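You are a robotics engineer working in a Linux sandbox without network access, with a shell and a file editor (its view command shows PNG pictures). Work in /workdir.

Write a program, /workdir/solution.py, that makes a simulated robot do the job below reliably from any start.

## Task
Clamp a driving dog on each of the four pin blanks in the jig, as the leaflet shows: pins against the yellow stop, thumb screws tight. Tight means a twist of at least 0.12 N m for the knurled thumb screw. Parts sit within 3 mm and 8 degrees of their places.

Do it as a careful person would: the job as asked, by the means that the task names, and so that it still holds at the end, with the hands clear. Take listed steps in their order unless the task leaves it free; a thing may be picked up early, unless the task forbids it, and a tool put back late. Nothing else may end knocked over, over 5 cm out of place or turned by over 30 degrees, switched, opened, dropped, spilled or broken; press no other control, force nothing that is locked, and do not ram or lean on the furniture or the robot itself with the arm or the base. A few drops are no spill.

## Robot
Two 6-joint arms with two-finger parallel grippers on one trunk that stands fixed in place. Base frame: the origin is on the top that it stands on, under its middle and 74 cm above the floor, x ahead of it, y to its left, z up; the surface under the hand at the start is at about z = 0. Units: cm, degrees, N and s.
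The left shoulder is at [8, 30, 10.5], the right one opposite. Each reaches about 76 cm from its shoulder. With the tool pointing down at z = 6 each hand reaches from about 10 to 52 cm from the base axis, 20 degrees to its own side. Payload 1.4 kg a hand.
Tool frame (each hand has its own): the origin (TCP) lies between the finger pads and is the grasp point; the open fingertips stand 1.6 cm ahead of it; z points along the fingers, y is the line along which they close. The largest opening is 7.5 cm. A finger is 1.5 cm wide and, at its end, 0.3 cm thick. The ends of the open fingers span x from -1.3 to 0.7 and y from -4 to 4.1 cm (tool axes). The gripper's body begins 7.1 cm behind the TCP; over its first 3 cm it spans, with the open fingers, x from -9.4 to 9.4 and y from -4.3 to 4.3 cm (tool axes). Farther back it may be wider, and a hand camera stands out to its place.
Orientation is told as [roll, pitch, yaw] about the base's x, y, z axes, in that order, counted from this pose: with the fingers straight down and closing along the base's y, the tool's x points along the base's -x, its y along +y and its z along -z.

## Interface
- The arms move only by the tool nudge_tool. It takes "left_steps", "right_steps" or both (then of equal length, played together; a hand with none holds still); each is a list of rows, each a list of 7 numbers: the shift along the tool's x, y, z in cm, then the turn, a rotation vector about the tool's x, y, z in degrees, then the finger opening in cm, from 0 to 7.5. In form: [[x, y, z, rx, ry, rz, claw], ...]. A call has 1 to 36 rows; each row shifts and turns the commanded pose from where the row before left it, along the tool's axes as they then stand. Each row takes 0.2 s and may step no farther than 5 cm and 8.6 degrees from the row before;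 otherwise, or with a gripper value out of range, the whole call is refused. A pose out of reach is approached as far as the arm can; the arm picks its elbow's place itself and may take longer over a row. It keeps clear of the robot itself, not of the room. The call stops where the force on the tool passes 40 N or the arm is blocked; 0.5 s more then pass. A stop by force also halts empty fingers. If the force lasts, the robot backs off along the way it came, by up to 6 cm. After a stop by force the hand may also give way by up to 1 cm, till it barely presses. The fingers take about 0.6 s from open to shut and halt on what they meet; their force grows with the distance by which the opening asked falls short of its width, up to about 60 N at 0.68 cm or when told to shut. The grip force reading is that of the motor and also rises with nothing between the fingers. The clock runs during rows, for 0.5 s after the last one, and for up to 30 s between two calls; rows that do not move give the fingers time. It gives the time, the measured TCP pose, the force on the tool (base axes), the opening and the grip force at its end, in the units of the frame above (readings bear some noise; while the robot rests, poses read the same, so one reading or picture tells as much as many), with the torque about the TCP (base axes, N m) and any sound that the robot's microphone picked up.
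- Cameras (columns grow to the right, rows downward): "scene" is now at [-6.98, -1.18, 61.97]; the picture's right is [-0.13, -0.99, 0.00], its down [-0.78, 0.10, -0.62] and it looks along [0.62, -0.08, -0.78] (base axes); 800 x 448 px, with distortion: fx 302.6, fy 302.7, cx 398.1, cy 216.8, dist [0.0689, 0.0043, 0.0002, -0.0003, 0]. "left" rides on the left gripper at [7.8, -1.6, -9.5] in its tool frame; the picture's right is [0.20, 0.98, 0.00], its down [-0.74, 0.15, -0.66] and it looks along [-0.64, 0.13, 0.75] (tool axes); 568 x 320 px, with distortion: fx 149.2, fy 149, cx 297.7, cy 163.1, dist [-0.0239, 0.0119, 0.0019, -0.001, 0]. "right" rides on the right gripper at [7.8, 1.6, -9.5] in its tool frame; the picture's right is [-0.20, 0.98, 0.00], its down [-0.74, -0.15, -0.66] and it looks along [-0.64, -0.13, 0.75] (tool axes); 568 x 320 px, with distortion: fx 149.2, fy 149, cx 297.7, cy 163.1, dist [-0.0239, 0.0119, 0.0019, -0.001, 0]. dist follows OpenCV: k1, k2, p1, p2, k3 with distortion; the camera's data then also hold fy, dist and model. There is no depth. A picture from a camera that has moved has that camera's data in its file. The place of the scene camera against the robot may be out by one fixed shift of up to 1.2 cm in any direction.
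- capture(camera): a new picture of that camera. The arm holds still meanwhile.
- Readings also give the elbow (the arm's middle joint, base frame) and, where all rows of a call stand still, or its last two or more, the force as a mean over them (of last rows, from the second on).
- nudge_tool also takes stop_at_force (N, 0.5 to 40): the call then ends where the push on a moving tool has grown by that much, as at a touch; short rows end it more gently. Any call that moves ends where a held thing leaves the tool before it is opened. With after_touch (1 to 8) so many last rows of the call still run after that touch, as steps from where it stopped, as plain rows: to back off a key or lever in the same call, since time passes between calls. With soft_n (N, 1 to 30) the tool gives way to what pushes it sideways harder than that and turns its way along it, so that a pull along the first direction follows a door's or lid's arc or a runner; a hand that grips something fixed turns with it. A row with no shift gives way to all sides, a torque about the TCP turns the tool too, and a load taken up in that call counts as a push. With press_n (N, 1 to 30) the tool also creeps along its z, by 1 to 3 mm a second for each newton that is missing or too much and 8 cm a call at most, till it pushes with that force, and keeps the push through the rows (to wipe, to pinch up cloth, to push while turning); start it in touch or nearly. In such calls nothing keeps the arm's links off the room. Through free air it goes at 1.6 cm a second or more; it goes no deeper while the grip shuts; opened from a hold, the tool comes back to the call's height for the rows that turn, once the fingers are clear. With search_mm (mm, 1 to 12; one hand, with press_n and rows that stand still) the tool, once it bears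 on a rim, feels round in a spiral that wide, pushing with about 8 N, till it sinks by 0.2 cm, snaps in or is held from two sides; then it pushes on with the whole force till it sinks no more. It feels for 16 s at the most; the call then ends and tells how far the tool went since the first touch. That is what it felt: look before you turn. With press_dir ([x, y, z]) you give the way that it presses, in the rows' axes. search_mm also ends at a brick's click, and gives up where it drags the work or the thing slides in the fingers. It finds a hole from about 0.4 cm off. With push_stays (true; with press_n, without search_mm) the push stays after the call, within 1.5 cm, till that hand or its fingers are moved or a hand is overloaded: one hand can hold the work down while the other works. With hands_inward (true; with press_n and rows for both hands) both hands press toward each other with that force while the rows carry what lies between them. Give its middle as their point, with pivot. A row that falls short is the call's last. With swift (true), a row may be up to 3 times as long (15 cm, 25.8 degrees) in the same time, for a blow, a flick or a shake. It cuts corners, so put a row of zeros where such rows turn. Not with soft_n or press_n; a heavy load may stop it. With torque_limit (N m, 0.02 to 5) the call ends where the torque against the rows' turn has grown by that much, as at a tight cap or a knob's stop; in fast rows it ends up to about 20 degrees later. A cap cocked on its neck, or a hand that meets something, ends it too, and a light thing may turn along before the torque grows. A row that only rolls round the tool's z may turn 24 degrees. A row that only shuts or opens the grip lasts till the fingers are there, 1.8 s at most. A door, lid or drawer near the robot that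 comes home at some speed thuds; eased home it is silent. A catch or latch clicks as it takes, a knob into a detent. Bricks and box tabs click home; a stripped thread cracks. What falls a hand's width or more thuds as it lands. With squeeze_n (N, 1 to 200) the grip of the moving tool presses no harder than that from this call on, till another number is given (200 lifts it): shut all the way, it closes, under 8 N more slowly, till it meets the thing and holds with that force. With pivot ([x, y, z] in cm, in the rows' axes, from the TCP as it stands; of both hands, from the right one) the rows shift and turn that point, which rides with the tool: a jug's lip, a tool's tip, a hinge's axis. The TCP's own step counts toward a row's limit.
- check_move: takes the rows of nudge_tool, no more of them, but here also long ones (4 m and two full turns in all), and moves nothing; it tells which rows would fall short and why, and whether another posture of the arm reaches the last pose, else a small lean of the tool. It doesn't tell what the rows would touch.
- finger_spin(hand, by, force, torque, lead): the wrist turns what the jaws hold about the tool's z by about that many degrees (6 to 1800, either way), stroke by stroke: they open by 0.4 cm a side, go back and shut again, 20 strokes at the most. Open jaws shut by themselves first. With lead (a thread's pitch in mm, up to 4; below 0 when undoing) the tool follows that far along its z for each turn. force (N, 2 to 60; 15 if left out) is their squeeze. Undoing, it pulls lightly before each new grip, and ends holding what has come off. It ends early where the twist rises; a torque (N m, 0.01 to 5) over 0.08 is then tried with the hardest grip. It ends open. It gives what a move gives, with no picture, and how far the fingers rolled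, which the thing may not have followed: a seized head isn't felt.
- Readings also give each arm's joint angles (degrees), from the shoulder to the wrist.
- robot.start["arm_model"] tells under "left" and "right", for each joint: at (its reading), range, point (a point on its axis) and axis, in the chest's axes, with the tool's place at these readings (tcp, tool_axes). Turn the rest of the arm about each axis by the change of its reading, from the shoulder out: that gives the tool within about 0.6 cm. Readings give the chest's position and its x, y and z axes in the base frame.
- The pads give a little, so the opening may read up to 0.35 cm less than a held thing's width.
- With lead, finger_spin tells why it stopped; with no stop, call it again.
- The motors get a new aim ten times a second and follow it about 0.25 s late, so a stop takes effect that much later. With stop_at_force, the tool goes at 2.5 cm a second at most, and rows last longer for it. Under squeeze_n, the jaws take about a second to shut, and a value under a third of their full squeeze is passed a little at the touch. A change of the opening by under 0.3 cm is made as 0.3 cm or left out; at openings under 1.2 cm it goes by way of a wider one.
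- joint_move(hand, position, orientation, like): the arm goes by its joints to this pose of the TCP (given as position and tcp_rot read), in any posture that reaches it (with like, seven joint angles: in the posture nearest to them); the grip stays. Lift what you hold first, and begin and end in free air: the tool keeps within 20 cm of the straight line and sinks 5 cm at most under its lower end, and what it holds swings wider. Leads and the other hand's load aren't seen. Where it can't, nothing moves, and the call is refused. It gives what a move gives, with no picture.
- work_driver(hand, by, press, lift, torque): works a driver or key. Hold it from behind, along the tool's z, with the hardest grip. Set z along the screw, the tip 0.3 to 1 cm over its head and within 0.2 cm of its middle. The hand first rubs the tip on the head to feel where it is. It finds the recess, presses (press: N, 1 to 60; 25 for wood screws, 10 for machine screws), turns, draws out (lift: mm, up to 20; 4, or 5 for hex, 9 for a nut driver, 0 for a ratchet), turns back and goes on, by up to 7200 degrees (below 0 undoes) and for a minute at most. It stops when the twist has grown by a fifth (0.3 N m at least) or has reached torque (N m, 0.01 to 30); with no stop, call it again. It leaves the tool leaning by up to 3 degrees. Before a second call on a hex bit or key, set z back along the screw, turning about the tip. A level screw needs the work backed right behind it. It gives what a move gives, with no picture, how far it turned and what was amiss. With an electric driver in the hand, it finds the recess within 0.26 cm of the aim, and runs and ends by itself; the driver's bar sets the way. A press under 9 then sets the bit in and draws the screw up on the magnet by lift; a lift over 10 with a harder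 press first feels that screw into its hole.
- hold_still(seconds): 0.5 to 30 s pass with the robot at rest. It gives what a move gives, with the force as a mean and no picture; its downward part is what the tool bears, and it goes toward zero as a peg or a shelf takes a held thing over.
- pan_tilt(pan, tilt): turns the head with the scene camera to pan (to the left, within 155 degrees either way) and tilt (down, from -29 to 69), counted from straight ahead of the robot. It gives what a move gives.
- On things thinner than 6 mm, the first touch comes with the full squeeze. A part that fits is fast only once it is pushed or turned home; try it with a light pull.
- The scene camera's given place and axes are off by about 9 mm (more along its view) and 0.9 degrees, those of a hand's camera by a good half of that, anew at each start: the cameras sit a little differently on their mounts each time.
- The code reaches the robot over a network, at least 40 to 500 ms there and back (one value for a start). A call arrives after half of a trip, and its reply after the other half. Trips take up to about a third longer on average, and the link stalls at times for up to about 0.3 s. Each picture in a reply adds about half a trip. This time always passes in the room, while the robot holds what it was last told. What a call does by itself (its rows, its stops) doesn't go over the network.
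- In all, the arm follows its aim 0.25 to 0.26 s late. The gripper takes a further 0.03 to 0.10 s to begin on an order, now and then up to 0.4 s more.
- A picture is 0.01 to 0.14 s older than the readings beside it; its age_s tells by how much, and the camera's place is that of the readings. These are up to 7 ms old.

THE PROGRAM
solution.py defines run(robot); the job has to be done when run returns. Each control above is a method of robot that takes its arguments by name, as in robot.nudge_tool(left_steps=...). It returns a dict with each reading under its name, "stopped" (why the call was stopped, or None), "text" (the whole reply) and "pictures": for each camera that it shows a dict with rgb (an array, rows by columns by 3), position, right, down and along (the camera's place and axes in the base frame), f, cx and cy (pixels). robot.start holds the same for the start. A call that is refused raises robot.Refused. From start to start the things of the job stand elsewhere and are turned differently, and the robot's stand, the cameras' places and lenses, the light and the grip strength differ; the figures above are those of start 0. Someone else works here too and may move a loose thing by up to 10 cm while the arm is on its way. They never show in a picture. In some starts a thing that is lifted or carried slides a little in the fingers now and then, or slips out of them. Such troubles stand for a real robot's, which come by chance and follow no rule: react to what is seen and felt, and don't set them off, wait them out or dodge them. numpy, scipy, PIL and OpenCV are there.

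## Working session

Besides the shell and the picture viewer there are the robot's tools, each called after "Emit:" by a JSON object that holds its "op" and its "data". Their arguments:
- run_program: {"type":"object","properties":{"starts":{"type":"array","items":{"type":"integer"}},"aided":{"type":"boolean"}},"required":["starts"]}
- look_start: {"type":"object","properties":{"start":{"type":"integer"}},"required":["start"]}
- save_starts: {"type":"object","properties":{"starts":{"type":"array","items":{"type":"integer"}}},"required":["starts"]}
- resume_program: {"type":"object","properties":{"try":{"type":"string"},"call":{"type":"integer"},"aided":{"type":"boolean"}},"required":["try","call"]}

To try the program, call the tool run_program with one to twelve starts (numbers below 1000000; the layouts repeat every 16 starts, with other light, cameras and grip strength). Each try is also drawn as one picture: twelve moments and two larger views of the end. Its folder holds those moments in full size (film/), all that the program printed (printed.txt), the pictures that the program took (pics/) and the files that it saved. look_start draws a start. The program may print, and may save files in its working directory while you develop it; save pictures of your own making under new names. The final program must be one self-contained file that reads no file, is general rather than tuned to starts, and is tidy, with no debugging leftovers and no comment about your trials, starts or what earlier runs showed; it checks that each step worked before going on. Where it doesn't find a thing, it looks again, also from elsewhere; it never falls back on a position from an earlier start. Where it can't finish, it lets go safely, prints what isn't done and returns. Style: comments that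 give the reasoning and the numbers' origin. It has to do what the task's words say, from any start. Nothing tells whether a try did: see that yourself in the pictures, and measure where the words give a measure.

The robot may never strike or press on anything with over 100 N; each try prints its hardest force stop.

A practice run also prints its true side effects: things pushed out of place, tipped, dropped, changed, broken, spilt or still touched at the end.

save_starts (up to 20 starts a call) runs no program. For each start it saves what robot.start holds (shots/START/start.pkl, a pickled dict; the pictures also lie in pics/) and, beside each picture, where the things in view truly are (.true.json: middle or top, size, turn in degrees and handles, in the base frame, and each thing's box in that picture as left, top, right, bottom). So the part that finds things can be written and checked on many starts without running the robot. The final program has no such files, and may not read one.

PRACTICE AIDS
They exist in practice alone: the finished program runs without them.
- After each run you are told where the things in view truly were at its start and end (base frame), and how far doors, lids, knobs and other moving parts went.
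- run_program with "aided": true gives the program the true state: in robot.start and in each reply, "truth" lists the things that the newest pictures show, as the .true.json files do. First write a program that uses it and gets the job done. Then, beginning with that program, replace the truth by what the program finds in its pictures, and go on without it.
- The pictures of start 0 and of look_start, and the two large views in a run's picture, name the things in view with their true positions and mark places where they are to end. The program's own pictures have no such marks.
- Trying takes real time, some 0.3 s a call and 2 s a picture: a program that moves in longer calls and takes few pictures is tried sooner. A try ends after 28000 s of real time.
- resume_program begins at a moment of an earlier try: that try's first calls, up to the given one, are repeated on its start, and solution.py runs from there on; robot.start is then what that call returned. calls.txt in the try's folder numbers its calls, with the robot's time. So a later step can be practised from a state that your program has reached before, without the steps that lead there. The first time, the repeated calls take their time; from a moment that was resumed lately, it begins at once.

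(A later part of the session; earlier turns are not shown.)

```bash
cd /workdir; cat src/g_*.py src/h_*.py src/i_*.py src/j_*.py
```

```text
# ---------------------------------------------------------------------------------- the arms

def camera_pose(picture):
    axes = np.c_[picture['right'], picture['down'], picture['along']]
    return frame(picture['position'], Rotation.from_matrix(axes).as_matrix())


def finger_shape(width):
    """The fingers' outline as their own camera sees it."""
    tip, toe, knee, hip = (.49, .08, 1.61), (.6, .29, 1.52), (.66, .76, -1.31), (.7, 1.92, -4.2)
    heel, back = (-.73, .08, 1.62), (-4, .08, -2.88)
    lines = [(tip, toe), (toe, knee), (knee, hip)] + [(heel, tip), (back, heel)] * (width > 4.4)
    shape, seen = Shape(), np.array([1., 0, -1])
    for side in (-1, 1):
        for ends in (np.array(lines) + (0, width / 2, 0)) * (1, side, 1):
            shape.edges.append((*ends, seen, seen, False))
    shape.lumps.append(np.zeros((1, 4)))
    return shape.done()


class Arm:
    """An arm with its camera: where it truly is, and how to get it where it should be."""

    def __init__(self, robot, belief, side):
        self.robot, self.belief, self.side = robot, belief, side
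        self.chain = Chain(robot.start, side)
        # The readings miss a zero offset, play in the gears and sag under the hand's weight in
        # each joint, and a small shift and tilt of the whole arm. The sizes were measured by
        # looking at the jig from many postures.
        self.offset = belief.add([1.2] * 6)
        self.play = belief.add([.03, .02, .02, .02, .03, .03])
        self.sag = belief.add([0, .3, .4, .7, 1, 2])
        belief.x[self.play], belief.x[self.sag] = (.13, .03, .01, .02, .04, .04), (0, .3, 0, 1.3, 1.9, 2.5)
        self.stand = Thing(belief, 'stand', belief, frame(self.chain.base), (.2, .2, .2, .7, .9, 0))
        self.lean = np.zeros(6)  # which end of its play each joint is at, from -1 to 1
        self.q, self.held = None, None
        self.read(robot.start)
        self.aim, self.rest = self.reading, self.q  # the commanded pose, and the same in angles
        mount = inv(self.reading) @ camera_pose(robot.start['pictures'][side])
        self.eye = Thing(belief, 'camera', self, mount, [.45] * 3 + [.5] * 3)
        self.fingers = Thing(belief, 'fingers', self)
        self.claw = min(self.width, 7.5)
        # How far a command must lead each joint to move it down and up; refined with each move.
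        self.lead = np.outer((-1, 1), (.45, 1.05, 1.05, .95, .7, .7))

    def read(self, reply):
        axes = Rotation.from_euler('xyz', reply[self.side + '_tcp_rot'], degrees=True).as_matrix()
        self.reading = frame(reply[self.side + '_position'], axes) @ DOWNWARD
        self.width, self.twist = reply[self.side + '_width'], reply[self.side + '_moment'][2]
        # The angles come in tenths of a degree, nearly a millimetre at the hand. The position
        # comes ten times finer, so it is used to sharpen them.
        q = np.array(reply[self.side + '_joint angles'])[JOINTS]
        trust = np.repeat((5., 1.), 3)
        slopes = self.chain.jacobian(q) * trust[:, None]
        miss = gap(self.chain.tool(q), self.reading) * trust
        self.note(q + np.linalg.solve(slopes.T @ slopes + np.eye(6), slopes.T @ miss))

    def note(self, q):
        """Follows the joints through their play; the error model ages as they move."""
        if self.q is not None:
            play = np.maximum(abs(self.belief.x[self.play]), .03)
            self.lean = np.clip(self.lean + (q - self.q) / play, -1, 1)
            self.belief.loosen(self.offset, .025 * np.sqrt(abs(q - self.q)))
        self.q, self.load = q, self.weight(q)

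    def weight(self, q):
        """The lever of the hand's weight about each joint, in units of 30 cm."""
        points, axes, tool = self.chain.joints(q)
        return (np.cross(apply(tool, (-4, 0, -10)) - points, -UP) * axes).sum(1) / 30

    def error(self, lean, load):
        x = self.belief.x
        return x[self.offset] - x[self.play] * lean + x[self.sag] * load

    def angles(self):
        """The joints' true angles."""
        return self.q + self.error(self.lean, self.load)

    def footing(self):
        """What turns poses that the chain gives into true ones."""
        return self.stand.pose() @ frame(-self.chain.base)

    def pose(self):
        return self.footing() @ self.chain.tool(self.angles())

    def unknowns(self):
        return np.r_[self.offset, self.play, self.sag, self.stand.index]

    def solve(self, poses):
        return self.chain.solve(inv(self.footing()) @ poses)

    def balls(self, postures, hand):
        centres, radii = self.chain.balls(postures, hand)
        return apply(self.footing(), centres), radii

    def hand(self, width, camera=True):
        """The hand's balls at an opening."""
        balls = HAND_BALLS[:, :4].copy()
        balls[:, 1] += HAND_BALLS[:, 4] * width / 2
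        if camera:
            eye = self.eye.local()
            balls = np.r_[balls, [[*apply(eye, (0, 0, -.9)), 1.6], [3, eye[1, 3] / 2, -11, 1.2]]]
        return balls

    def send(self, commands, claws=None, **options):
        """Sends joint commands as rows of tool steps, keeping exact track of the commanded pose."""
        rows, limit = [], (14.9, 25.6) if options.get('swift') else (4.95, 8.4)
        claws = np.broadcast_to(self.claw if claws is None else claws, len(commands))
        for aim, claw in zip(self.chain.tool(np.array(commands)), claws):
            count = int(max(norm(gap(self.aim, aim).reshape(2, 3)) / limit)) + 1
            for part in line(self.aim, aim, count):
                row = np.rint(gap(self.aim, part) * np.repeat((100, 10), 3)) / np.repeat((100, 10), 3)
                rows.append([*row.tolist(), float(claw)])
                self.aim, self.claw = self.aim @ step(row), claw
        self.rest = commands[-1]
        for k in range(0, len(rows), 36):
            reply = self.robot.nudge_tool(**{self.side + '_steps': rows[k:k + 36]}, **options)
            if reply['stopped'] or 'out of reach' in reply['text']:
                self.read(reply)
                self.resync()
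                raise Trouble(f"the {self.side} arm stopped: {reply['stopped'] or 'out of reach'}")
        return reply

    def resync(self):
        """After a stop the commanded pose is unknown; a move to where the hand stands sets it anew."""
        place = self.reading[:3, 3].tolist()
        axes = Rotation.from_matrix((self.reading @ DOWNWARD)[:3, :3]).as_euler('xyz', degrees=True)
        self.aim, self.rest = self.reading, self.q
        like = np.insert(self.q, 2, 0).tolist()
        try:
            self.read(self.robot.joint_move(hand=self.side, position=place, orientation=axes.tolist(), like=like))
        except self.robot.Refused:
            pass

    def move(self, postures, hold=1, free=True, claws=None, **options):
        """Leads the joints through true postures, one a row, and returns how far each fell short.

        A joint moves only while its command leads it by more than its friction takes, so the
        command runs ahead of each moving joint. In the last row it drops back, or the joint
        would creep on. In free air, what the joints fall short by corrects the lead.
        """
        at, lean, way = self.angles(), self.lean, np.zeros(6)
        begin, command, commands, readings = self.q, self.rest, [], []
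        for goal in postures:
            moving = abs(goal - at) > .03
            way = np.where(moving, np.sign(goal - at), way)
            at, lean = np.where(moving, goal, at), np.where(moving, way, lean)
            readings.append(at - self.error(lean, self.weight(goal)))
            lead = np.where(way > 0, self.lead[1], self.lead[0])
            command = np.where(moving, readings[-1] + lead, command)
            commands.append(command)
        rest = np.where(way == 0, command, readings[-1] + .3 * lead + .7 * self.lead.mean(0))
        if claws is not None:
            claws = np.r_[claws, [claws[-1]] * (hold + 1)]
        reply = self.send(commands + [command] * hold + [rest], claws, **options)
        for q in readings[:-1]:
            self.note(q)
        self.read(reply)
        short = (readings[-1] - self.q) * abs(way)
        if free:
            stuck = (abs(self.q - begin) < .04) & (short * way > 0)
            change = np.clip(.5 * short + .06 * way * stuck, -.25, .25)
            self.lead += change * np.array([way < 0, way > 0])
        return short

    def glide(self, path, pace=1., **options):
        """Follows a chain of postures at an even speed, starting and ending gently."""
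        path = np.r_[[self.angles()], path]
        tools = self.chain.tool(path)
        steps = np.array([norm(gap(a, b).reshape(2, 3)) for a, b in zip(tools, tools[1:])])
        effort = np.r_[0, np.cumsum((steps / (4.2, 7)).max(1) + 1e-6)] / pace
        count = int(effort[-1] + 1.8)
        speeds = np.minimum(np.minimum(np.arange(count) + 1, count - np.arange(count)), 2)
        marks = np.cumsum(speeds) / speeds.sum() * effort[-1]
        return self.move(np.transpose([np.interp(marks, effort, joint) for joint in path.T]), **options)

    def straight(self, goal, pace=.3, **options):
        """Takes the tool to a pose along a straight line."""
        path = self.solve(line(self.pose(), goal, 8))
        if self.chain.margin(path).min() < -3:
            raise Trouble(f'the {self.side} hand cannot reach along that line')
        return self.glide(path, pace, **options)

    def posture_for(self, point, target, joints):
        """The posture that brings a point of the tool nearest to a target by these joints alone."""
        q, target = self.angles(), apply(inv(self.footing()), target)
        for _ in range(4):
            points, axes, tool = self.chain.joints(q)
            tip = apply(tool, point)
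            levers = np.radians(np.cross(axes, tip - points))[joints].T
            rows = [2] if len(joints) == 1 else [0, 1, 2]  # one joint alone only sets the height
            q[joints] += np.linalg.lstsq(levers[rows], (target - tip)[rows], rcond=.05)[0]
        return q

    def place_of(self, point, q):
        return apply(self.footing() @ self.chain.tool(q), point)

    def trim(self, point, target, within, level=False):
        """Lines a point of the tool up with a target, and returns the miss that is left.

        Each joint slips in jerks of some 0.2 degrees. That is 2 mm for the large ones but under
        1 mm for the wrist, so the wrist does the aiming. The shoulder moves the hand almost
        straight up and down. It only follows if level is asked for; otherwise the aim is at
        the spot where the point will arrive once the shoulder alone lowers it.
        """
        for attempt in range(10):
            q = self.angles()
            miss = self.place_of(point, self.posture_for(point, target, [1])) - target
            high = level and abs(self.place_of(point, q)[2] - target[2]) > 1.5 * within
            if norm(miss) < within * (1 + attempt / 15) and not high or attempt == 9:
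                return norm(miss)
            upright = self.pose()[2, 2] < -.45  # a level tool's wrist cannot move it outward
            goal = self.posture_for(point, target, [1, 3 if upright else 2, 4])
            goal = np.where(abs(goal - q) > (9, 0, .6 * within, 1.2 * within, 1.5 * within, 9), goal, q)
            if not high:
                goal[1] = q[1]
            self.move([goal], hold=int(abs(goal - q).max() > .25))

    def relax(self):
        """Takes the push off whatever the hand touches."""
        self.read(self.send([self.q + self.lead.mean(0)] * 2))

    def grip(self, squeeze):
        """Shuts the fingers with a force and returns the opening they come to rest at."""
        self.read(self.send([self.rest] * 4, 0, squeeze_n=squeeze))
        return self.width

    def open(self, width):
        self.held = None
        if self.claw != width:
            self.read(self.send([self.rest] * 2, width))


# ---------------------------------------------------------------------------- keeping clear

FAR = 4.  # clearances beyond this are all the same
LEVERS = np.array([.75, .75, .6, .42, .3, .17])  # cm that the hand moves for a degree of each joint


class Room:
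    """What one arm has to keep clear of, and ways through it."""

    def __init__(self, bench, arm, width, skip=(), alone=False, loaded=False):
        self.arm, self.hand, self.ground = arm, arm.hand(width), bench.ground()
        if loaded and arm.held:
            balls = PART_BALLS[arm.held.kind]
            self.hand = np.r_[self.hand, np.c_[apply(arm.held.local(), balls[:, :3]), balls[:, 3]]]
        # The leaflet is light and only roughly known, and the robot stops well short of itself.
        self.solids = []
        for thing in bench.things:
            if thing.known() and thing not in skip and thing is not arm.held:
                pose, pad = thing.pose(), 1.5 * (thing is bench.leaflet)
                self.solids += [(pose @ middle, half, round_, pad) for middle, half, round_ in thing.shape.bounds]
        self.balls = MAST + (0, 0, 0, 2)
        for other in bench.arms:
            if other is not arm:
                centres, radii = other.balls(other.angles(), other.hand(other.width)[::3])
                self.balls = np.r_[self.balls, np.c_[centres, radii + 5][:2 if alone else None]]
        self.middles = np.array([pose[:3, 3] for pose, *_ in self.solids]).reshape(-1, 3)
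        self.extents = np.array([abs(pose[:3, :3]) @ half + pad for pose, half, _, pad in self.solids]).reshape(-1, 3)

    def clearance(self, postures, floor=0.):
        """The least distance from the arm to anything, for each posture."""
        centres, radii = self.arm.balls(postures, self.hand)
        links = len(LINK_BALLS)
        least = np.minimum((centres[:, links:, 2] - radii[links:]).min(1) - floor, FAR)
        for ours, others, sizes in ((slice(2, None), self.balls[None, :, :3], self.balls[:, 3]),
                                    (slice(links, None), centres[:, :6], radii[:6] + 1.5)):
            a = centres[:, ours]
            squares = norm(a)[..., None] ** 2 + norm(others)[:, None] ** 2 - 2 * a @ others.transpose(0, 2, 1)
            least = np.minimum(least, (np.sqrt(abs(squares)) - radii[ours, None] - sizes).min((1, 2)))
        low, high = (centres - radii[:, None]).min(1) - FAR, (centres + radii[:, None]).max(1) + FAR
        for (pose, half, round_, pad), middle, extent in zip(self.solids, self.middles, self.extents):
            near = np.flatnonzero(((low < middle + extent) & (high > middle - extent)).all(1))
            which, ball = np.nonzero(centres[near, :, 2] - radii < middle[2] + extent[2] + FAR)
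            if len(which):
                out = abs((centres[near[which], ball] - middle) @ pose[:3, :3])
                if round_:
                    out[:, 0], out[:, 1] = norm(out[:, :2]), 0
                out -= half
                np.minimum.at(least, near[which],
                              norm(np.maximum(out, 0)) + np.minimum(out.max(1), 0) - radii[ball] - pad)
        return least

    def familiar(self, postures, slack=6.):
        """Whether the hand stays over ground that is known to be free of walls."""
        tool = self.arm.chain.tool(postures)
        return (tool[:, :2, 3] @ self.ground[:, :2].T + self.ground[:, 2]).max(1) < slack

    def route(self, goal):
        """Postures that lead to the goal well clear of everything: a lazily checked road map.

        The ends may lie in tight spots; the clearance asked for grows with the distance from them.
        The floor is raised by the height of a store that may not have been seen.
        """
        ends = np.array([self.arm.angles(), goal])
        tight = self.clearance(ends, 3)
        for wanted, growth in ((3.3, .25), (2.2, .12), (1.2, .05)):
            def free(postures):
                away = norm((postures[:, None] - ends) * LEVERS)
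                needed = np.minimum((tight - .15 + growth * away).min(1), wanted)
                return (self.clearance(postures, 3) >= needed) & self.familiar(postures, 12)

            def between(a, b):
                return np.linspace(a, b, int(norm((b - a) * LEVERS) / 1.5) + 3)[1:]

            if free(between(*ends)[:-1]).all():
                return between(*ends)
            rng = np.random.default_rng(0)
            share = np.clip(rng.uniform(-.3, 1.3, (600, 1)), 0, 1)
            nodes = ends[0] + share * (goal - ends[0])
            nodes += rng.normal((0, -.5, 0, 0, 0, 0), 1, nodes.shape) * rng.uniform(.1, 1, share.shape) ** 2 * 30
            nodes = nodes[self.arm.chain.margin(nodes) > 3]
            nodes = np.r_[ends, nodes[free(nodes)]]
            costs, checked = norm((nodes[:, None] - nodes) * LEVERS) + 4, set()
            for _ in range(200):
                before = dijkstra(costs, indices=0, return_predecessors=True)[1]
                if before[1] < 0:
                    break
                chain = [1]
                while chain[0] != 0:
                    chain.insert(0, before[chain[0]])
                legs = list(zip(chain, chain[1:]))
                for a, b in set(legs) - checked:
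                    if free(between(nodes[a], nodes[b])[:-1]).all():
                        checked.add((a, b))
                    else:
                        costs[a, b] = costs[b, a] = 0
                if checked.issuperset(legs):
                    return np.concatenate([between(nodes[a], nodes[b]) for a, b in legs])
        raise Trouble(f'no clear way for the {self.arm.side} arm')


# --------------------------------------------------------------------------- choosing a grasp

def grips(kind):
    """The ways to hold a part, as (tool pose in the part's frame, width held, opening, cost).

    The tool may lean about the line along which it closes; upright is best, since the camera
    then looks down the way that the part will go.
    """
    options = []
    for lean in np.arange(-67.5, 68, 7.5):
        tilted, cost = DOWNWARD @ turn(y=lean), (lean / 35) ** 2
        if kind == 'dog':
            # Flat pads on the ring's faces square it up; the tips stay above the jig's cheeks.
            options.append((turn(z=90) @ tilted @ shift(.2, 0, -1.2), 1.38, 2.5, cost))
            options += [(turn(x=roll) @ tilted @ shift(.1, 0, -.8), 3.4, 4.5, cost + 3 + abs(roll) / 15)
                        for roll in (-30, -15, 0, 15, 30)]
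        elif kind == 'screw':
            # The tips reach just past the head's underside, which is 5 mm above the block.
            options += [(tilted @ shift(.1, 0, -depth), 2 * HEAD_RADIUS, 3.2, cost + 3 * (depth - 1))
                        for depth in (1, 1.25)]
        else:
            # A pin is best held in the middle; its end is for when nothing else is within reach.
            options += [(shift(along) @ tilted @ shift(.1, 0, -1), 2 * PIN_RADIUS, 2.3, cost + (along / 2) ** 2)
                        for along in (-6.2, -2.4, -1.6, -.8, 0, .8, 1.6, 2.4, 6.2)]
    return options


def sliding_grips(places):
    """Holds for pushing a pin along. They are shallow: a finger is narrowest at its end."""
    leans = np.arange(-60, 61, 10)
    return (np.array([shift(along) @ DOWNWARD @ turn(y=lean) @ shift(.1, 0, -1.2) for along in places for lean in leans]),
            np.tile((leans / 35) ** 2, len(places)))


def twins(kind):
    """The turns that leave a part looking the same, and the cost of each."""
    if kind == 'dog':
        return [(turn(z=yaw), 0) for yaw in (0, 180)]
    if kind == 'screw':
        return [(turn(z=yaw), 0) for yaw in range(0, 360, 10)]
    return [(turn(z=yaw) @ turn(x=roll), (roll / 30) ** 2) for yaw in (0, 180) for roll in range(-63, 64, 9)]


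BACK = 4.5  # an empty hand comes and goes along its fingers, from this far


def grasp_costs(room, place, turns, holds, path=(), spare=0., back=BACK):
    """The cost of having a part at a place, for each hold (rows) and each of its turns (columns).

    The hand must get there along its fingers, and also have room at each of the shifts in path.
    """
    arm = room.arm
    tools = place @ np.array([t for t, _ in turns]) @ holds[:, None]
    ways = [tools, tools @ shift(z=-back / 2), tools @ shift(z=-back)] + [frame(way) @ tools for way in path]
    postures = arm.solve(np.array(ways))
    margin = arm.chain.margin(postures).min(0)
    cost = np.where(margin > 3, 6 / np.maximum(margin, 3) + [c for _, c in turns], np.inf)
    # A wrist bent far aside aims coarsely; a stretched elbow swings wide for a small step.
    cost += np.nan_to_num(((postures[0, ..., 4] - 90) / 45) ** 2 + (30 / postures[0, ..., 2]) ** 2)
    least = np.full(cost.shape, FAR)
    for way, needed in zip(postures, [.15, .25, .6] + [.15 + way[2] / 10 for way in path]):
        fine = np.isfinite(cost)
        if fine.any():
            least[fine] = np.minimum(least[fine], room.clearance(way[fine]) - needed - spare)
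            cost[least < 0] = np.inf
    return cost + 2 * np.exp(-abs(least) / .25)


def snapped(kind, width):
    """How shutting fingers move a part: to their middle, and square to their pads."""
    def snap(pose):
        axis, closing = pose[:3, 2 if kind == 'screw' else 0], np.array([0., 1, 0])
        flat = kind == 'dog' and width < 2
        goal = closing * np.sign(axis[1]) if flat else unit(axis * (1, 0, 1))
        swing = np.cross(axis, goal)
        axes = turn(*unit(swing) * angle(axis, goal))[:3, :3] @ pose[:3, :3]
        squared = [axes[0], axes[2]] if flat else [np.cross(goal, closing) @ axes]
        fixed = [np.r_[axes[1], 0, 0, 0]] + [np.r_[0, 0, 0, v] for v in squared]
        return frame(pose[:3, 3] * (1, 0, 1), axes), np.array(fixed)
    return snap


# --------------------------------------------------------------------------- finding the things

ON_TABLE = np.array([1, 1, .03, .05, .05, 5])  # a thing that stands flat can only slide and turn
IN_STORE = {'dog': (.05, .05, .03, 1, 1, 3), 'pin': (.15, .06, .03, 0, .2, .6),
            'screw': (.05, .05, .03, 1.5, 1.5, 0)}
SYMMETRY = {'jig': 360, 'leaflet': 360, 'dog block': 180, 'pin rest': 180, 'screw block': 90}
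MAST = np.array([(0, 0, 1, 6.3), (-1, 0, 6, 4.5)] + [(-z / 4, 0, z, 3.3) for z in range(10, 45, 4)])


class Bench:
    """The robot and the things before it, as far as they are known."""

    def __init__(self, robot):
        self.robot, self.belief = robot, Belief()
        belief = self.belief
        self.arms = [Arm(robot, belief, side) for side in ('left', 'right')]
        head = Thing(belief, 'head', belief, spread=[.6] * 3 + [0] * 3)
        self.overhead = Thing(belief, 'camera', head, spread=[.5, .5, .8, .6, .6, .6])
        self.jig, self.leaflet = Thing(belief, 'jig'), Thing(belief, 'leaflet')
        self.stores = {kind: Thing(belief, name) for kind, name in STORES.items()}
        self.parts = {kind: [Thing(belief, kind, store, place, IN_STORE[kind]) for place in PLACES[kind]]
                      for kind, store in self.stores.items()}
        self.things = [self.jig, self.leaflet, *self.stores.values(), *sum(self.parts.values(), [])]
        self.sites = [point[:2] for arm in self.arms for point in (arm.chain.base, arm.reading[:3, 3])]

    def ground(self):
        """The region spanned by the arms' bases, the hands' first places and the things to handle.

        Walls aren't sought; none can stand within this region.
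        """
        places = [thing.pose()[:2, 3] for thing in self.things if thing.known() and thing is not self.leaflet]
        return ConvexHull(self.sites + places).equations

    def group(self, thing):
        """The thing and the parts that rest on it."""
        return [thing] + [part for part in self.things if part.parent is thing]

    def view(self, arm=None, picture=None):
        """A new picture from an arm's camera or, with no arm, from the head's."""
        name = arm.side if arm else 'scene'
        picture = picture or self.robot.capture(camera=name)['pictures'][name]
        if not arm:
            self.overhead.nominal = camera_pose(picture)
        centres, radii = [MAST[:, :3]], [MAST[:, 3]]
        for other in self.arms:
            c, r = other.balls(other.angles(), other.hand(other.width, other is not arm))
            if other is arm:  # its own hand is known to the pixel, and its links are behind it
                c, r = np.delete(c, range(7, 14), 0), np.delete(r, range(7, 14)) + .17
            centres.append(c)
            radii.append(r + (other is not arm))
        balls = np.concatenate(centres), np.concatenate(radii)
        return View(picture, arm.eye if arm else self.overhead, self.things, balls)

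    def find(self, thing, view):
        """Seeks a thing that stands on the table all over a picture; tells whether it was found."""
        before = thing.parent and thing.local()
        group, kind = self.group(thing), thing.kind
        thing.parent = None
        allowed = np.ones(TABLE.shape[:2], bool)
        for other in (self.jig, *self.stores.values()):
            if other.known():
                middle, half, _ = other.shape.hull
                allowed &= (abs(apply(inv(other.pose() @ middle), TABLE)) > half + 3)[..., :2].any(2)
        marks = pattern(kind, [part.nominal for part in group[1:]])
        yaws = range(0, SYMMETRY[kind] if len(group) == 5 else 360, 6)
        spread, best = ON_TABLE * (2 if thing is self.leaflet else 1), None
        for _, (score, place) in zip(range(3), TopView(view).candidates(marks, yaws, allowed)):
            if score < .15 or best and score < .7 * best[2]:
                break
            # Four dogs stand in a square, but their block and their rings are not square.
            for pose in (place, place @ turn(z=90))[:1 + (kind == 'dog block' and len(group) == 5)]:
                thing.put(self.belief, pose, spread)
                fit = view.fit(group)
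                if fit.quality > .55 and fit.count > 60 and (not best or fit.merit() > best[0].merit()):
                    best = fit, pose, score
        if best:
            thing.put(self.belief, best[1], ON_TABLE * (9, 9, 1, 1, 1, 4))
            view.accept(thing, best[0])
        elif before is None:
            thing.parent = None
        else:
            thing.put(self.belief, before, ON_TABLE)
        return bool(best)
```

```bash
cd /workdir; cat src/k_*.py src/l_*.py src/m_*.py
```

```text
# ------------------------------------------------------------------------ looking and moving

# The share of an outline's points that lie on edges. Chance alone gives up to 0.25 at a given
# place, and up to 0.45 at the best place that a search can find.
SEEN, FOUND = .33, .5


class Worker(Bench):
    """Moves the arms about the bench and keeps the estimate true by looking."""

    def spot(self, view, thing, *spreads, group=None):
        """Fits a thing where it is believed to be or, if that fits better, moved by a spread."""
        cov, best = self.belief.cov, None
        for k, spread in enumerate((0, *spreads)):
            self.belief.cov = cov.copy()
            thing.loosen(spread)
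            fit = view.fit(group or [thing])
            merit = fit.merit() - k * (2 + .04 * fit.count)
            if fit.quality > (FOUND if k or thing.kind not in STORES else SEEN) and (not best or merit > best[0]):
                best = merit, fit, self.belief.cov
            if fit.quality > .75:
                break
        self.belief.cov = best[2] if best else cov
        if best:
            view.accept(thing, best[1])

    def look(self, arm, picture=None):
        """A view from a hand. Its fingers tell how its camera sits on it."""
        view = self.view(arm, picture)
        if not arm.held:
            arm.fingers.shape = finger_shape(arm.width)
            self.spot(view, arm.fingers)
        return view

    def room(self, arm, **options):
        return Room(self, arm, max(arm.width, arm.claw), loaded=True, **options)

    def go(self, arm, posture):
        if arm.chain.margin(posture) < 0:
            raise Trouble(f'out of reach of the {arm.side} arm')
        arm.glide(self.room(arm).route(posture))

    def stand_off(self, arm, pose):
        """A posture back from a pose that is safe while the arm may still be 2 cm wrong."""
        poses = np.array([shift(z=up) @ pose @ shift(z=-back) for up in (0, 2, 4, 6) for back in (0, 2, 4, 6, 9)])
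        postures = arm.solve(poses)
        worth = np.minimum(self.room(arm).clearance(np.nan_to_num(postures)), 3.5) - norm(poses[:, :3, 3] - pose[:3, 3]) / 10
        return postures[np.argmax(np.where(arm.chain.margin(postures) > 3, worth, -99))]

    def folded(self, arm):
        """The clear postures with the hand high up near its own base, looking outward."""
        poses = [shift(*arm.chain.base[:2]) @ turn(z=yaw) @ shift(reach, 0, 18) @ DOWNWARD
                 for yaw in range(-100, 101, 10) for reach in (16, 22)]
        postures, room = arm.solve(np.array(poses)), self.room(arm)
        postures = postures[(arm.chain.margin(postures) > 3) & room.familiar(postures)]
        clearance = room.clearance(postures)
        return postures[clearance >= min(3.5, clearance.max())]

    def park(self, arm, places):
        """Folds an arm in and turns it away from the places where the other will work."""
        postures = np.r_[[arm.angles()], self.folded(arm)]
        apart = norm(arm.chain.tool(postures)[:, None, :2, 3] - np.array(places)[:, :2]).min(1)
        best = np.argmax(np.minimum(apart, 36) - norm((postures - arm.angles()) * LEVERS) / 10)
        if norm(postures[best] - postures[0]) > 5:
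            self.go(arm, postures[best])

    def lookouts(self):
        """Ever new views: from the head, from the hands, and with each arm folded in and swung about."""
        yield self.view()
        for arm in self.arms:
            yield self.look(arm)
        used = {arm: [] for arm in self.arms}
        for _ in range(4):
            for arm in sorted(self.arms, key=lambda arm: norm(arm.chain.base - self.heart())):
                postures = self.folded(arm)
                swing = abs(postures[:, :1] - [arm.q[0], *used[arm]])
                fresh = (swing[:, 1:] > 25).all(1)
                if fresh.any():
                    self.go(arm, postures[fresh][swing[fresh, 0].argmin()])
                    used[arm].append(arm.q[0])
                    yield self.view()
                    yield self.look(arm)
        pan, tilt = self.robot.start['head pan, tilt']
        for aside in (35, -35, 0):
            self.robot.pan_tilt(pan=pan + aside, tilt=tilt - abs(aside) / 3)
            yield self.view()

    def heart(self):
        return self.jig.pose()[:3, 3] if self.jig.known() else np.zeros(3)

    def seek(self, things):
        """Looks from one place after another till all these things are found."""
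        things = list(things)
        for view in self.lookouts() if things else ():
            if not self.leaflet.known():
                self.find(self.leaflet, view)
            things = [thing for thing in things if not self.find(thing, view)]
            if not things:
                break
        if things:
            raise Trouble('not found: ' + ', '.join(thing.kind for thing in things))

    def survey(self):
        start = self.robot.start['pictures']
        for arm in self.arms:
            self.look(arm, start[arm.side])
        view = self.view(None, start['scene'])
        missing = [thing for thing in (self.jig, self.leaflet, *self.stores.values()) if not self.find(thing, view)]
        if self.leaflet in missing:  # it is tall and easily toppled, so look farther out for it too
            missing.remove(self.leaflet)
            pan, tilt = self.robot.start['head pan, tilt']
            self.robot.pan_tilt(pan=pan, tilt=tilt - 20)
            self.find(self.leaflet, self.view())
            self.robot.pan_tilt(pan=pan, tilt=tilt)
        self.seek(missing)


# -------------------------------------------------------------------------- taking and putting

SQUEEZE = {'dog': 35, 'pin': 50, 'screw': 35}  # all steel; a pin held off its middle needs the most
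SLIPPED = np.array([.4, .4, .4, 8, 8, 8])
TIPS = {'dog': TAIL, 'screw': SHANK}  # how far below its origin the end is that goes into a hole
LIFTS = {'dog': 4.2, 'pin': 2.5, 'screw': 3}  # enough to get a part out of any hole or notch


class Grasp:
    """An arm's hold on a part: one of its grips, taken on one of its twins."""

    def __init__(self, arm, part, grip, twin):
        self.arm, self.part, self.twin = arm, part, twin
        self.hold, self.width, self.opening = twin @ grip[0], grip[1], grip[2]


class Handler(Worker):
    """Takes parts from where they are and puts them into holes and notches."""

    def see_home(self, view, home):
        """Fits what a part rests on, or is to rest on. Of those only the stores can be moved."""
        if home.kind in STORES.values():
            if not self.spot(view, home, ON_TABLE / 3, ON_TABLE * 2, group=self.group(home)):
                raise Trouble(f'the {home.kind} is not where it was')
        elif not self.spot(view, self.jig) and view.fit([self.jig]).count > 150:
            raise Trouble('the jig is not where it was')
        elif home is not self.jig:
            self.spot(view, home)

    def see_part(self, arm, part, *spreads):
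        view = self.look(arm)
        self.see_home(view, part.parent)
        return self.spot(view, part, *spreads)

    def see_held(self, arm, home):
        view = self.look(arm)
        self.see_home(view, home)
        return self.spot(view, arm.held, SLIPPED / 3, SLIPPED)

    def reach(self, grasp):
        """Brings the open fingers round the part, looking at it ever closer."""
        arm, part = grasp.arm, grasp.part

        def pose(back):
            return part.pose() @ grasp.hold @ shift(z=-back)

        arm.open(grasp.opening)
        if not norm((arm.solve(pose(BACK)) - arm.angles()) * LEVERS) < 10:
            self.go(arm, self.stand_off(arm, pose(BACK)))
            self.see_part(arm, part)
        self.go(arm, arm.solve(pose(BACK)))
        seen = self.see_part(arm, part)
        arm.straight(pose(2.5))
        if not (self.see_part(arm, part) or seen):
            raise Trouble(f'the {part.kind} is not where it was')
        arm.straight(pose(0), .15)
        arm.trim(np.array([0, 0, 1.]), pose(-1)[:3, 3], .08, level=True)

    def clasp(self, grasp):
        arm, part = grasp.arm, grasp.part
        width = arm.grip(SQUEEZE[part.kind])
        if not -.4 < width - grasp.width < .15:
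            arm.open(grasp.opening)
            raise Trouble(f'the fingers shut to {width} cm on a {part.kind}')
        part.pass_to(arm, (.03, .03, .03, .5, .5, .5), snapped(part.kind, grasp.width))
        arm.held = part

    def take(self, grasp):
        arm, home = grasp.arm, grasp.part.parent
        self.reach(grasp)
        self.clasp(grasp)
        arm.straight(shift(z=LIFTS[grasp.part.kind]) @ arm.pose(), .2)
        home.loosen(ON_TABLE * (.1, .1, 0, 0, 0, .1))  # it may have been dragged a little

    def bring(self, grasp, home, seat, height):
        """Carries the held part to a height above a seat on home; returns the seat's handiest twin."""
        arm, part = grasp.arm, grasp.part
        turns = [(t @ inv(grasp.twin), cost) for t, cost in twins(part.kind)]
        cost = grasp_costs(Room(self, arm, grasp.opening), home.pose() @ seat, turns, grasp.hold[None], [height * UP], -.2)
        if not np.isfinite(cost.min()):
            raise Trouble(f'there is no room to put the {part.kind} down')
        seat = seat @ turns[cost.argmin()][0]

        def above():
            return shift(z=height) @ home.pose() @ seat @ inv(part.local())

        self.go(arm, self.stand_off(arm, above()))
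        self.see_held(arm, home)
        self.go(arm, arm.solve(above()))
        self.see_held(arm, home)
        return seat

    def probe(self, arm, home, mouth, aside):
        """Aims the held part's tip at the mouth of a hole, sinks it, and returns how deep it got."""
        part, tip = arm.held, np.array([0, 0, -TIPS[arm.held.kind]])
        # The hover is the posture of first touch with the shoulder alone turned back.
        q = arm.solve(home.pose() @ mouth @ frame(-tip) @ inv(part.local()))
        point = apply(part.local(), tip)
        q[1] += .65 / (arm.place_of(point, q + (0, 1, 0, 0, 0, 0)) - arm.place_of(point, q))[2]
        arm.glide([q], .25)
        for _ in range(4):
            self.see_held(arm, home)
            before, point, target = arm.q, apply(part.local(), tip), (home.pose() @ mouth)[:3, 3]
            arm.trim(point, target + aside, .035)
            if abs(arm.q - before).max() < .05:
                break
        arm.move(np.linspace(arm.angles(), arm.posture_for(point, target - .9 * UP, [1]), 6)[1:], hold=2, free=False)
        return target[2] - arm.place_of(point, arm.angles())[2]

    def insert(self, grasp, home, seat, depth):
        """Puts the held dog or screw into a hole that takes so much of it, and lets go."""
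        arm, part = grasp.arm, grasp.part
        seat = self.bring(grasp, home, seat, depth + 2)
        mouth = seat @ shift(z=depth - TIPS[part.kind])
        # The camera is least sure along its own line of sight, so later tries feel along that.
        along = unit(arm.eye.pose()[:3, 2] * (1, 1, 0))
        across = np.cross(UP, along)
        for x, y in ((0, 0), (0, 0), (.1, 0), (-.1, 0), (0, .1), (0, -.1), (.2, 0), (-.2, 0), (.3, 0), (-.3, 0)):
            # On the rim the arm gives way by 2 mm; in the hole it gets 7 mm deep or more.
            if self.probe(arm, home, mouth, x * along + y * across) > .5:
                break
        else:
            raise Trouble(f'the {part.kind} does not find its hole')
        if depth > 1:
            arm.straight(shift(z=.1) @ home.pose() @ seat @ inv(part.local()), .15, free=False)

    def lay(self, grasp, home, seat):
        """Lowers the held pin into its V blocks or notches."""
        arm, pin = grasp.arm, grasp.part
        seat = self.bring(grasp, home, seat, 3)
        arm.straight(shift(z=1.1) @ home.pose() @ seat @ inv(pin.local()), .2)
        self.see_held(arm, home)
        arm.straight(shift(z=-.05) @ home.pose() @ seat @ inv(pin.local()), .1, free=False)

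    def let_go(self, grasp, home, seat, spread):
        """Leaves the part to settle on its seat, draws back, and tells whether it is seen there."""
        arm, part = grasp.arm, grasp.part
        arm.relax()
        arm.open(grasp.opening)
        part.put(home, seat, spread)
        arm.straight(arm.pose() @ shift(z=-BACK))
        return self.see_part(arm, part)


# ----------------------------------------------------------------------------------- the job

# Where each part is let go at a station: the dog seated; the pin in the V blocks, 4 mm short of
# its dog; the screw on the start of the thread, which lies 7.7 mm down in the boss.
THREAD_DEPTH = .77
ON_THREAD = shift(z=BOSS_TOP + SHANK - THREAD_DEPTH)
TARGETS = {'dog': shift(0, 0, AXIS_HEIGHT), 'pin': shift(-1.1 - PIN_HALF, 0, AXIS_HEIGHT),
           'screw': shift(0, 0, AXIS_HEIGHT) @ ON_THREAD}
SCREWED_HOME = AXIS_HEIGHT + PIN_RADIUS + SHANK  # the head's height with the tip on the pin
SETTLED = (.04, .04, .02, 1.5, 1, 1.5)  # a dog's play in its hole and between its cheeks


class Job(Handler):
    def __init__(self, robot):
        super().__init__(robot)
        self.fitted = {kind: {} for kind in STORES}  # the part at each station
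        self.done = {kind: set() for kind in STORES}  # the stations at which it passed its check

    def costs(self, arm, kind, place, lift, skip=()):
        """The cost of each grip with a part at a place, and the twin that goes with it."""
        options, turns = grips(kind), twins(kind)
        cost = np.zeros((len(options), len(turns)))
        for opening in {option[2] for option in options}:
            chosen = [k for k, option in enumerate(options) if option[2] == opening]
            holds = np.array([options[k][0] for k in chosen])
            cost[chosen] = grasp_costs(Room(self, arm, opening, skip, alone=True), place, turns, holds, [lift * UP])
        return cost.min(1), cost.argmin(1)

    def plan(self, kind):
        """Pairs the parts that are left with the open stations; returns a grasp and a station."""
        parts = [part for part in self.parts[kind] if part.known() and part not in self.fitted[kind].values()]
        stations = [y for y in STATIONS if y not in self.fitted[kind]]
        options = grips(kind)
        takes = np.array([[self.costs(arm, kind, part.pose(), LIFTS[kind], [part]) for arm in self.arms]
                          for part in parts])
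        gives = np.array([[self.costs(arm, kind, self.jig.pose() @ shift(y=y) @ TARGETS[kind], 3 + 2 * (kind == 'dog'))
                           for arm in self.arms] for y in stations])
        total = takes[:, None, :, 0] + gives[None, :, :, 0] + [option[3] for option in options]
        least = np.minimum(total.min((2, 3)), 99)
        # Hard stations come first, while there is room, and hard parts last, when there is room.
        i, j = min(zip(*linear_sum_assignment(least)),
                   key=lambda p: least[p] + takes[p[0], :, 0].min() - 2 * min(gives[p[1], :, 0].min(), 20))
        if least[i, j] == 99:
            raise Trouble(f'no arm can bring a {kind} to an open station')
        side, k = np.unravel_index(total[i, j].argmin(), total.shape[2:])
        return Grasp(self.arms[side], parts[i], options[k], twins(kind)[int(takes[i, side, 1, k])][0]), stations[j]

    def make_room(self, arm, *places):
        self.park(self.arms[arm is self.arms[0]], [self.jig.pose()[:3, 3], *places])

    def place(self, grasp, station):
        """Puts the held part in at a station."""
        part, kind = grasp.part, grasp.part.kind
        seat = shift(y=station) @ TARGETS[kind]
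        if kind == 'dog':
            self.insert(grasp, self.jig, seat, RAIL_TOP + TAIL - AXIS_HEIGHT)
            spread = SETTLED
        elif kind == 'pin':
            self.lay(grasp, self.jig, seat)
            seat, spread = self.lying(part, station)
        else:
            self.insert(grasp, self.fitted['dog'][station], ON_THREAD, THREAD_DEPTH)
            spread = (.04, .04, .08, .5, .5, 0)
        self.fitted[kind][station] = part
        if not self.let_go(grasp, self.jig, seat, spread):
            raise Trouble(f'the {kind} is not seen at its station')

    def lying(self, pin, station):
        """The pin as it will lie in the V blocks once it is let go."""
        return shift((inv(self.jig.pose()) @ pin.pose())[0, 3], station, AXIS_HEIGHT), (.15, .01, .01, 0, .05, .05)

    def sliding_grasp(self, arms, pin, left):
        """The best hold for pushing a pin on, and the stroke for which the V blocks leave it room."""
        holds, extra = sliding_grips(np.arange(-9.2, -7.5, .2) - pin.local()[0, 3])
        turns = twins('pin')
        for arm in arms:
            room = Room(self, arm, 2.3, [pin], alone=True)
            first = grasp_costs(room, pin.pose(), turns, holds) + extra[:, None]
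            for stroke in (left + .1, left / 2):
                cost = first + grasp_costs(room, pin.pose() @ shift(stroke), turns, holds)
                k, j = np.unravel_index(cost.argmin(), cost.shape)
                if np.isfinite(cost[k, j]):
                    return Grasp(arm, pin, (holds[k], 2 * PIN_RADIUS, 2.3), turns[j][0]), stroke
        raise Trouble('there is no room to slide the pin')

    def nearest_first(self, part):
        return sorted(self.arms, key=lambda arm: norm((arm.pose() - part.pose())[:3, 3]))

    def push_home(self, station):
        """Slides a pin through its dog till it is seen against the stop."""
        pin = self.fitted['pin'][station]
        for _ in range(6):
            left = STOP_FACE - PIN_HALF - pin.local()[0, 3]
            if left < .15:
                return
            grasp, stroke = self.sliding_grasp(self.nearest_first(pin), pin, left)
            arm = grasp.arm
            self.make_room(arm, pin.pose()[:3, 3])
            self.reach(grasp)
            # Aiming 2.5 mm too low and 4 mm too far presses it into the Vs and on the stop with 2 N.
            start = shift(z=-.25) @ pin.pose() @ grasp.hold
            end = frame(self.jig.pose()[:3, 0] * (stroke + .3 * (stroke > left))) @ start
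            self.clasp(grasp)
            arm.move(arm.solve(np.r_[[start] * 2, line(start, end, int(stroke / .35) + 2)]), hold=2, free=False)
            self.let_go(grasp, self.jig, *self.lying(pin, station))
        raise Trouble('the pin does not reach the stop')

    def turning_grasp(self, arms, screw):
        """The hold that lets a hand swing farthest round a screw, and the turns along that swing."""
        turns = [(turn(z=-yaw), 0) for yaw in range(0, 720, 8)]  # clockwise from above, twice round
        leans = np.arange(-45, 46, 5)
        holds = np.array([DOWNWARD @ turn(y=lean) @ shift(.1, 0, -1.1) for lean in leans])
        low = screw.pose() @ shift(z=SCREWED_HOME - screw.local()[2, 3])
        best = 0, None
        for arm in arms:
            room = Room(self, arm, 3.6, [screw], alone=True)
            fine = np.isfinite(grasp_costs(room, low, turns, holds, [UP], .3, 2))
            postures = arm.solve(low @ np.array([t for t, _ in turns]) @ holds[:, None])
            # Near a stretched elbow, or past a joint's limit, a small turn needs a large move.
            fine[:, 1:] &= abs(np.diff(postures, axis=1)).max(2) < 11
            for hold, lean, row in zip(holds, leans, fine):
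                run = 0
                for k, clear in enumerate(row):
                    run = (run + 1) * clear
                    worth = min(run, 25) / (1 + ((lean + 5) / 30) ** 2)
                    if run > 3 and worth > best[0]:
                        best = worth, (arm, hold, np.array([t for t, _ in turns[k + 1 - run:k + 1]]))
            if best[0] > 8:
                break
        if not best[1]:
            raise Trouble('there is no room to turn the screw')
        arm, hold, swing = best[1]
        spare = max(len(swing) - 25, 0) // 2
        swing = swing[spare:spare + 25]
        return Grasp(arm, screw, (hold, 2 * HEAD_RADIUS, 3.6), swing[0]), swing @ hold

    def tighten(self, station):
        """Turns a screw, stroke by stroke, till it is down on the pin and the pads slip on its head.

        The pads pass on 0.013 N m for each newton of squeeze, so 30 N gives about 0.4 N m, three
        times what is asked for. The running thread takes under 0.05 N m.
        """
        screw = self.fitted['screw'][station]
        grasp, swing = self.turning_grasp(self.nearest_first(screw), screw)
        arm = grasp.arm
        self.make_room(arm, screw.pose()[:3, 3])
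        self.reach(grasp)
        pitch, twists, firm = .1, [], 0
        sinking = np.array([shift(z=-pitch * k * 8 / 360) for k in range(len(swing))])
        for _ in range(int(12 * 360 / 8 / len(swing))):  # it takes six turns
            path = arm.solve(screw.pose() @ sinking @ swing)
            if not -.4 < arm.grip(30) - grasp.width < .15:
                arm.open(grasp.opening)
                raise Trouble('the screw is not between the fingers')
            arm.move(path[1:], free=False)
            twists.append(arm.twist)
            arm.open(grasp.opening)
            arm.move(path[-2::-1])
            screw.loosen((0, 0, .07, 0, 0, 0))
            self.see_part(arm, screw)
            idle = min(*twists, abs(arm.twist) + .1)
            firm = firm + 1 if twists[-1] > idle + .18 else 0
            if firm == 2:
                break
        arm.straight(arm.pose() @ shift(z=-BACK))
        self.see_part(arm, screw)
        if firm < 2 or screw.local()[2, 3] > SCREWED_HOME + .2:
            raise Trouble('the screw is not tight on its pin')

    def fit_next(self, kind):
        waiting = [y for y in self.fitted[kind] if y not in self.done[kind]]
        if waiting:
            station = waiting[0]
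        else:
            grasp, station = self.plan(kind)
            self.make_room(grasp.arm, grasp.part.pose()[:3, 3], apply(self.jig.pose(), (-5, station, 0)))
            self.take(grasp)
            self.place(grasp, station)
        if kind == 'pin':
            self.push_home(station)
        if kind == 'screw':
            self.tighten(station)
        self.done[kind].add(station)
```

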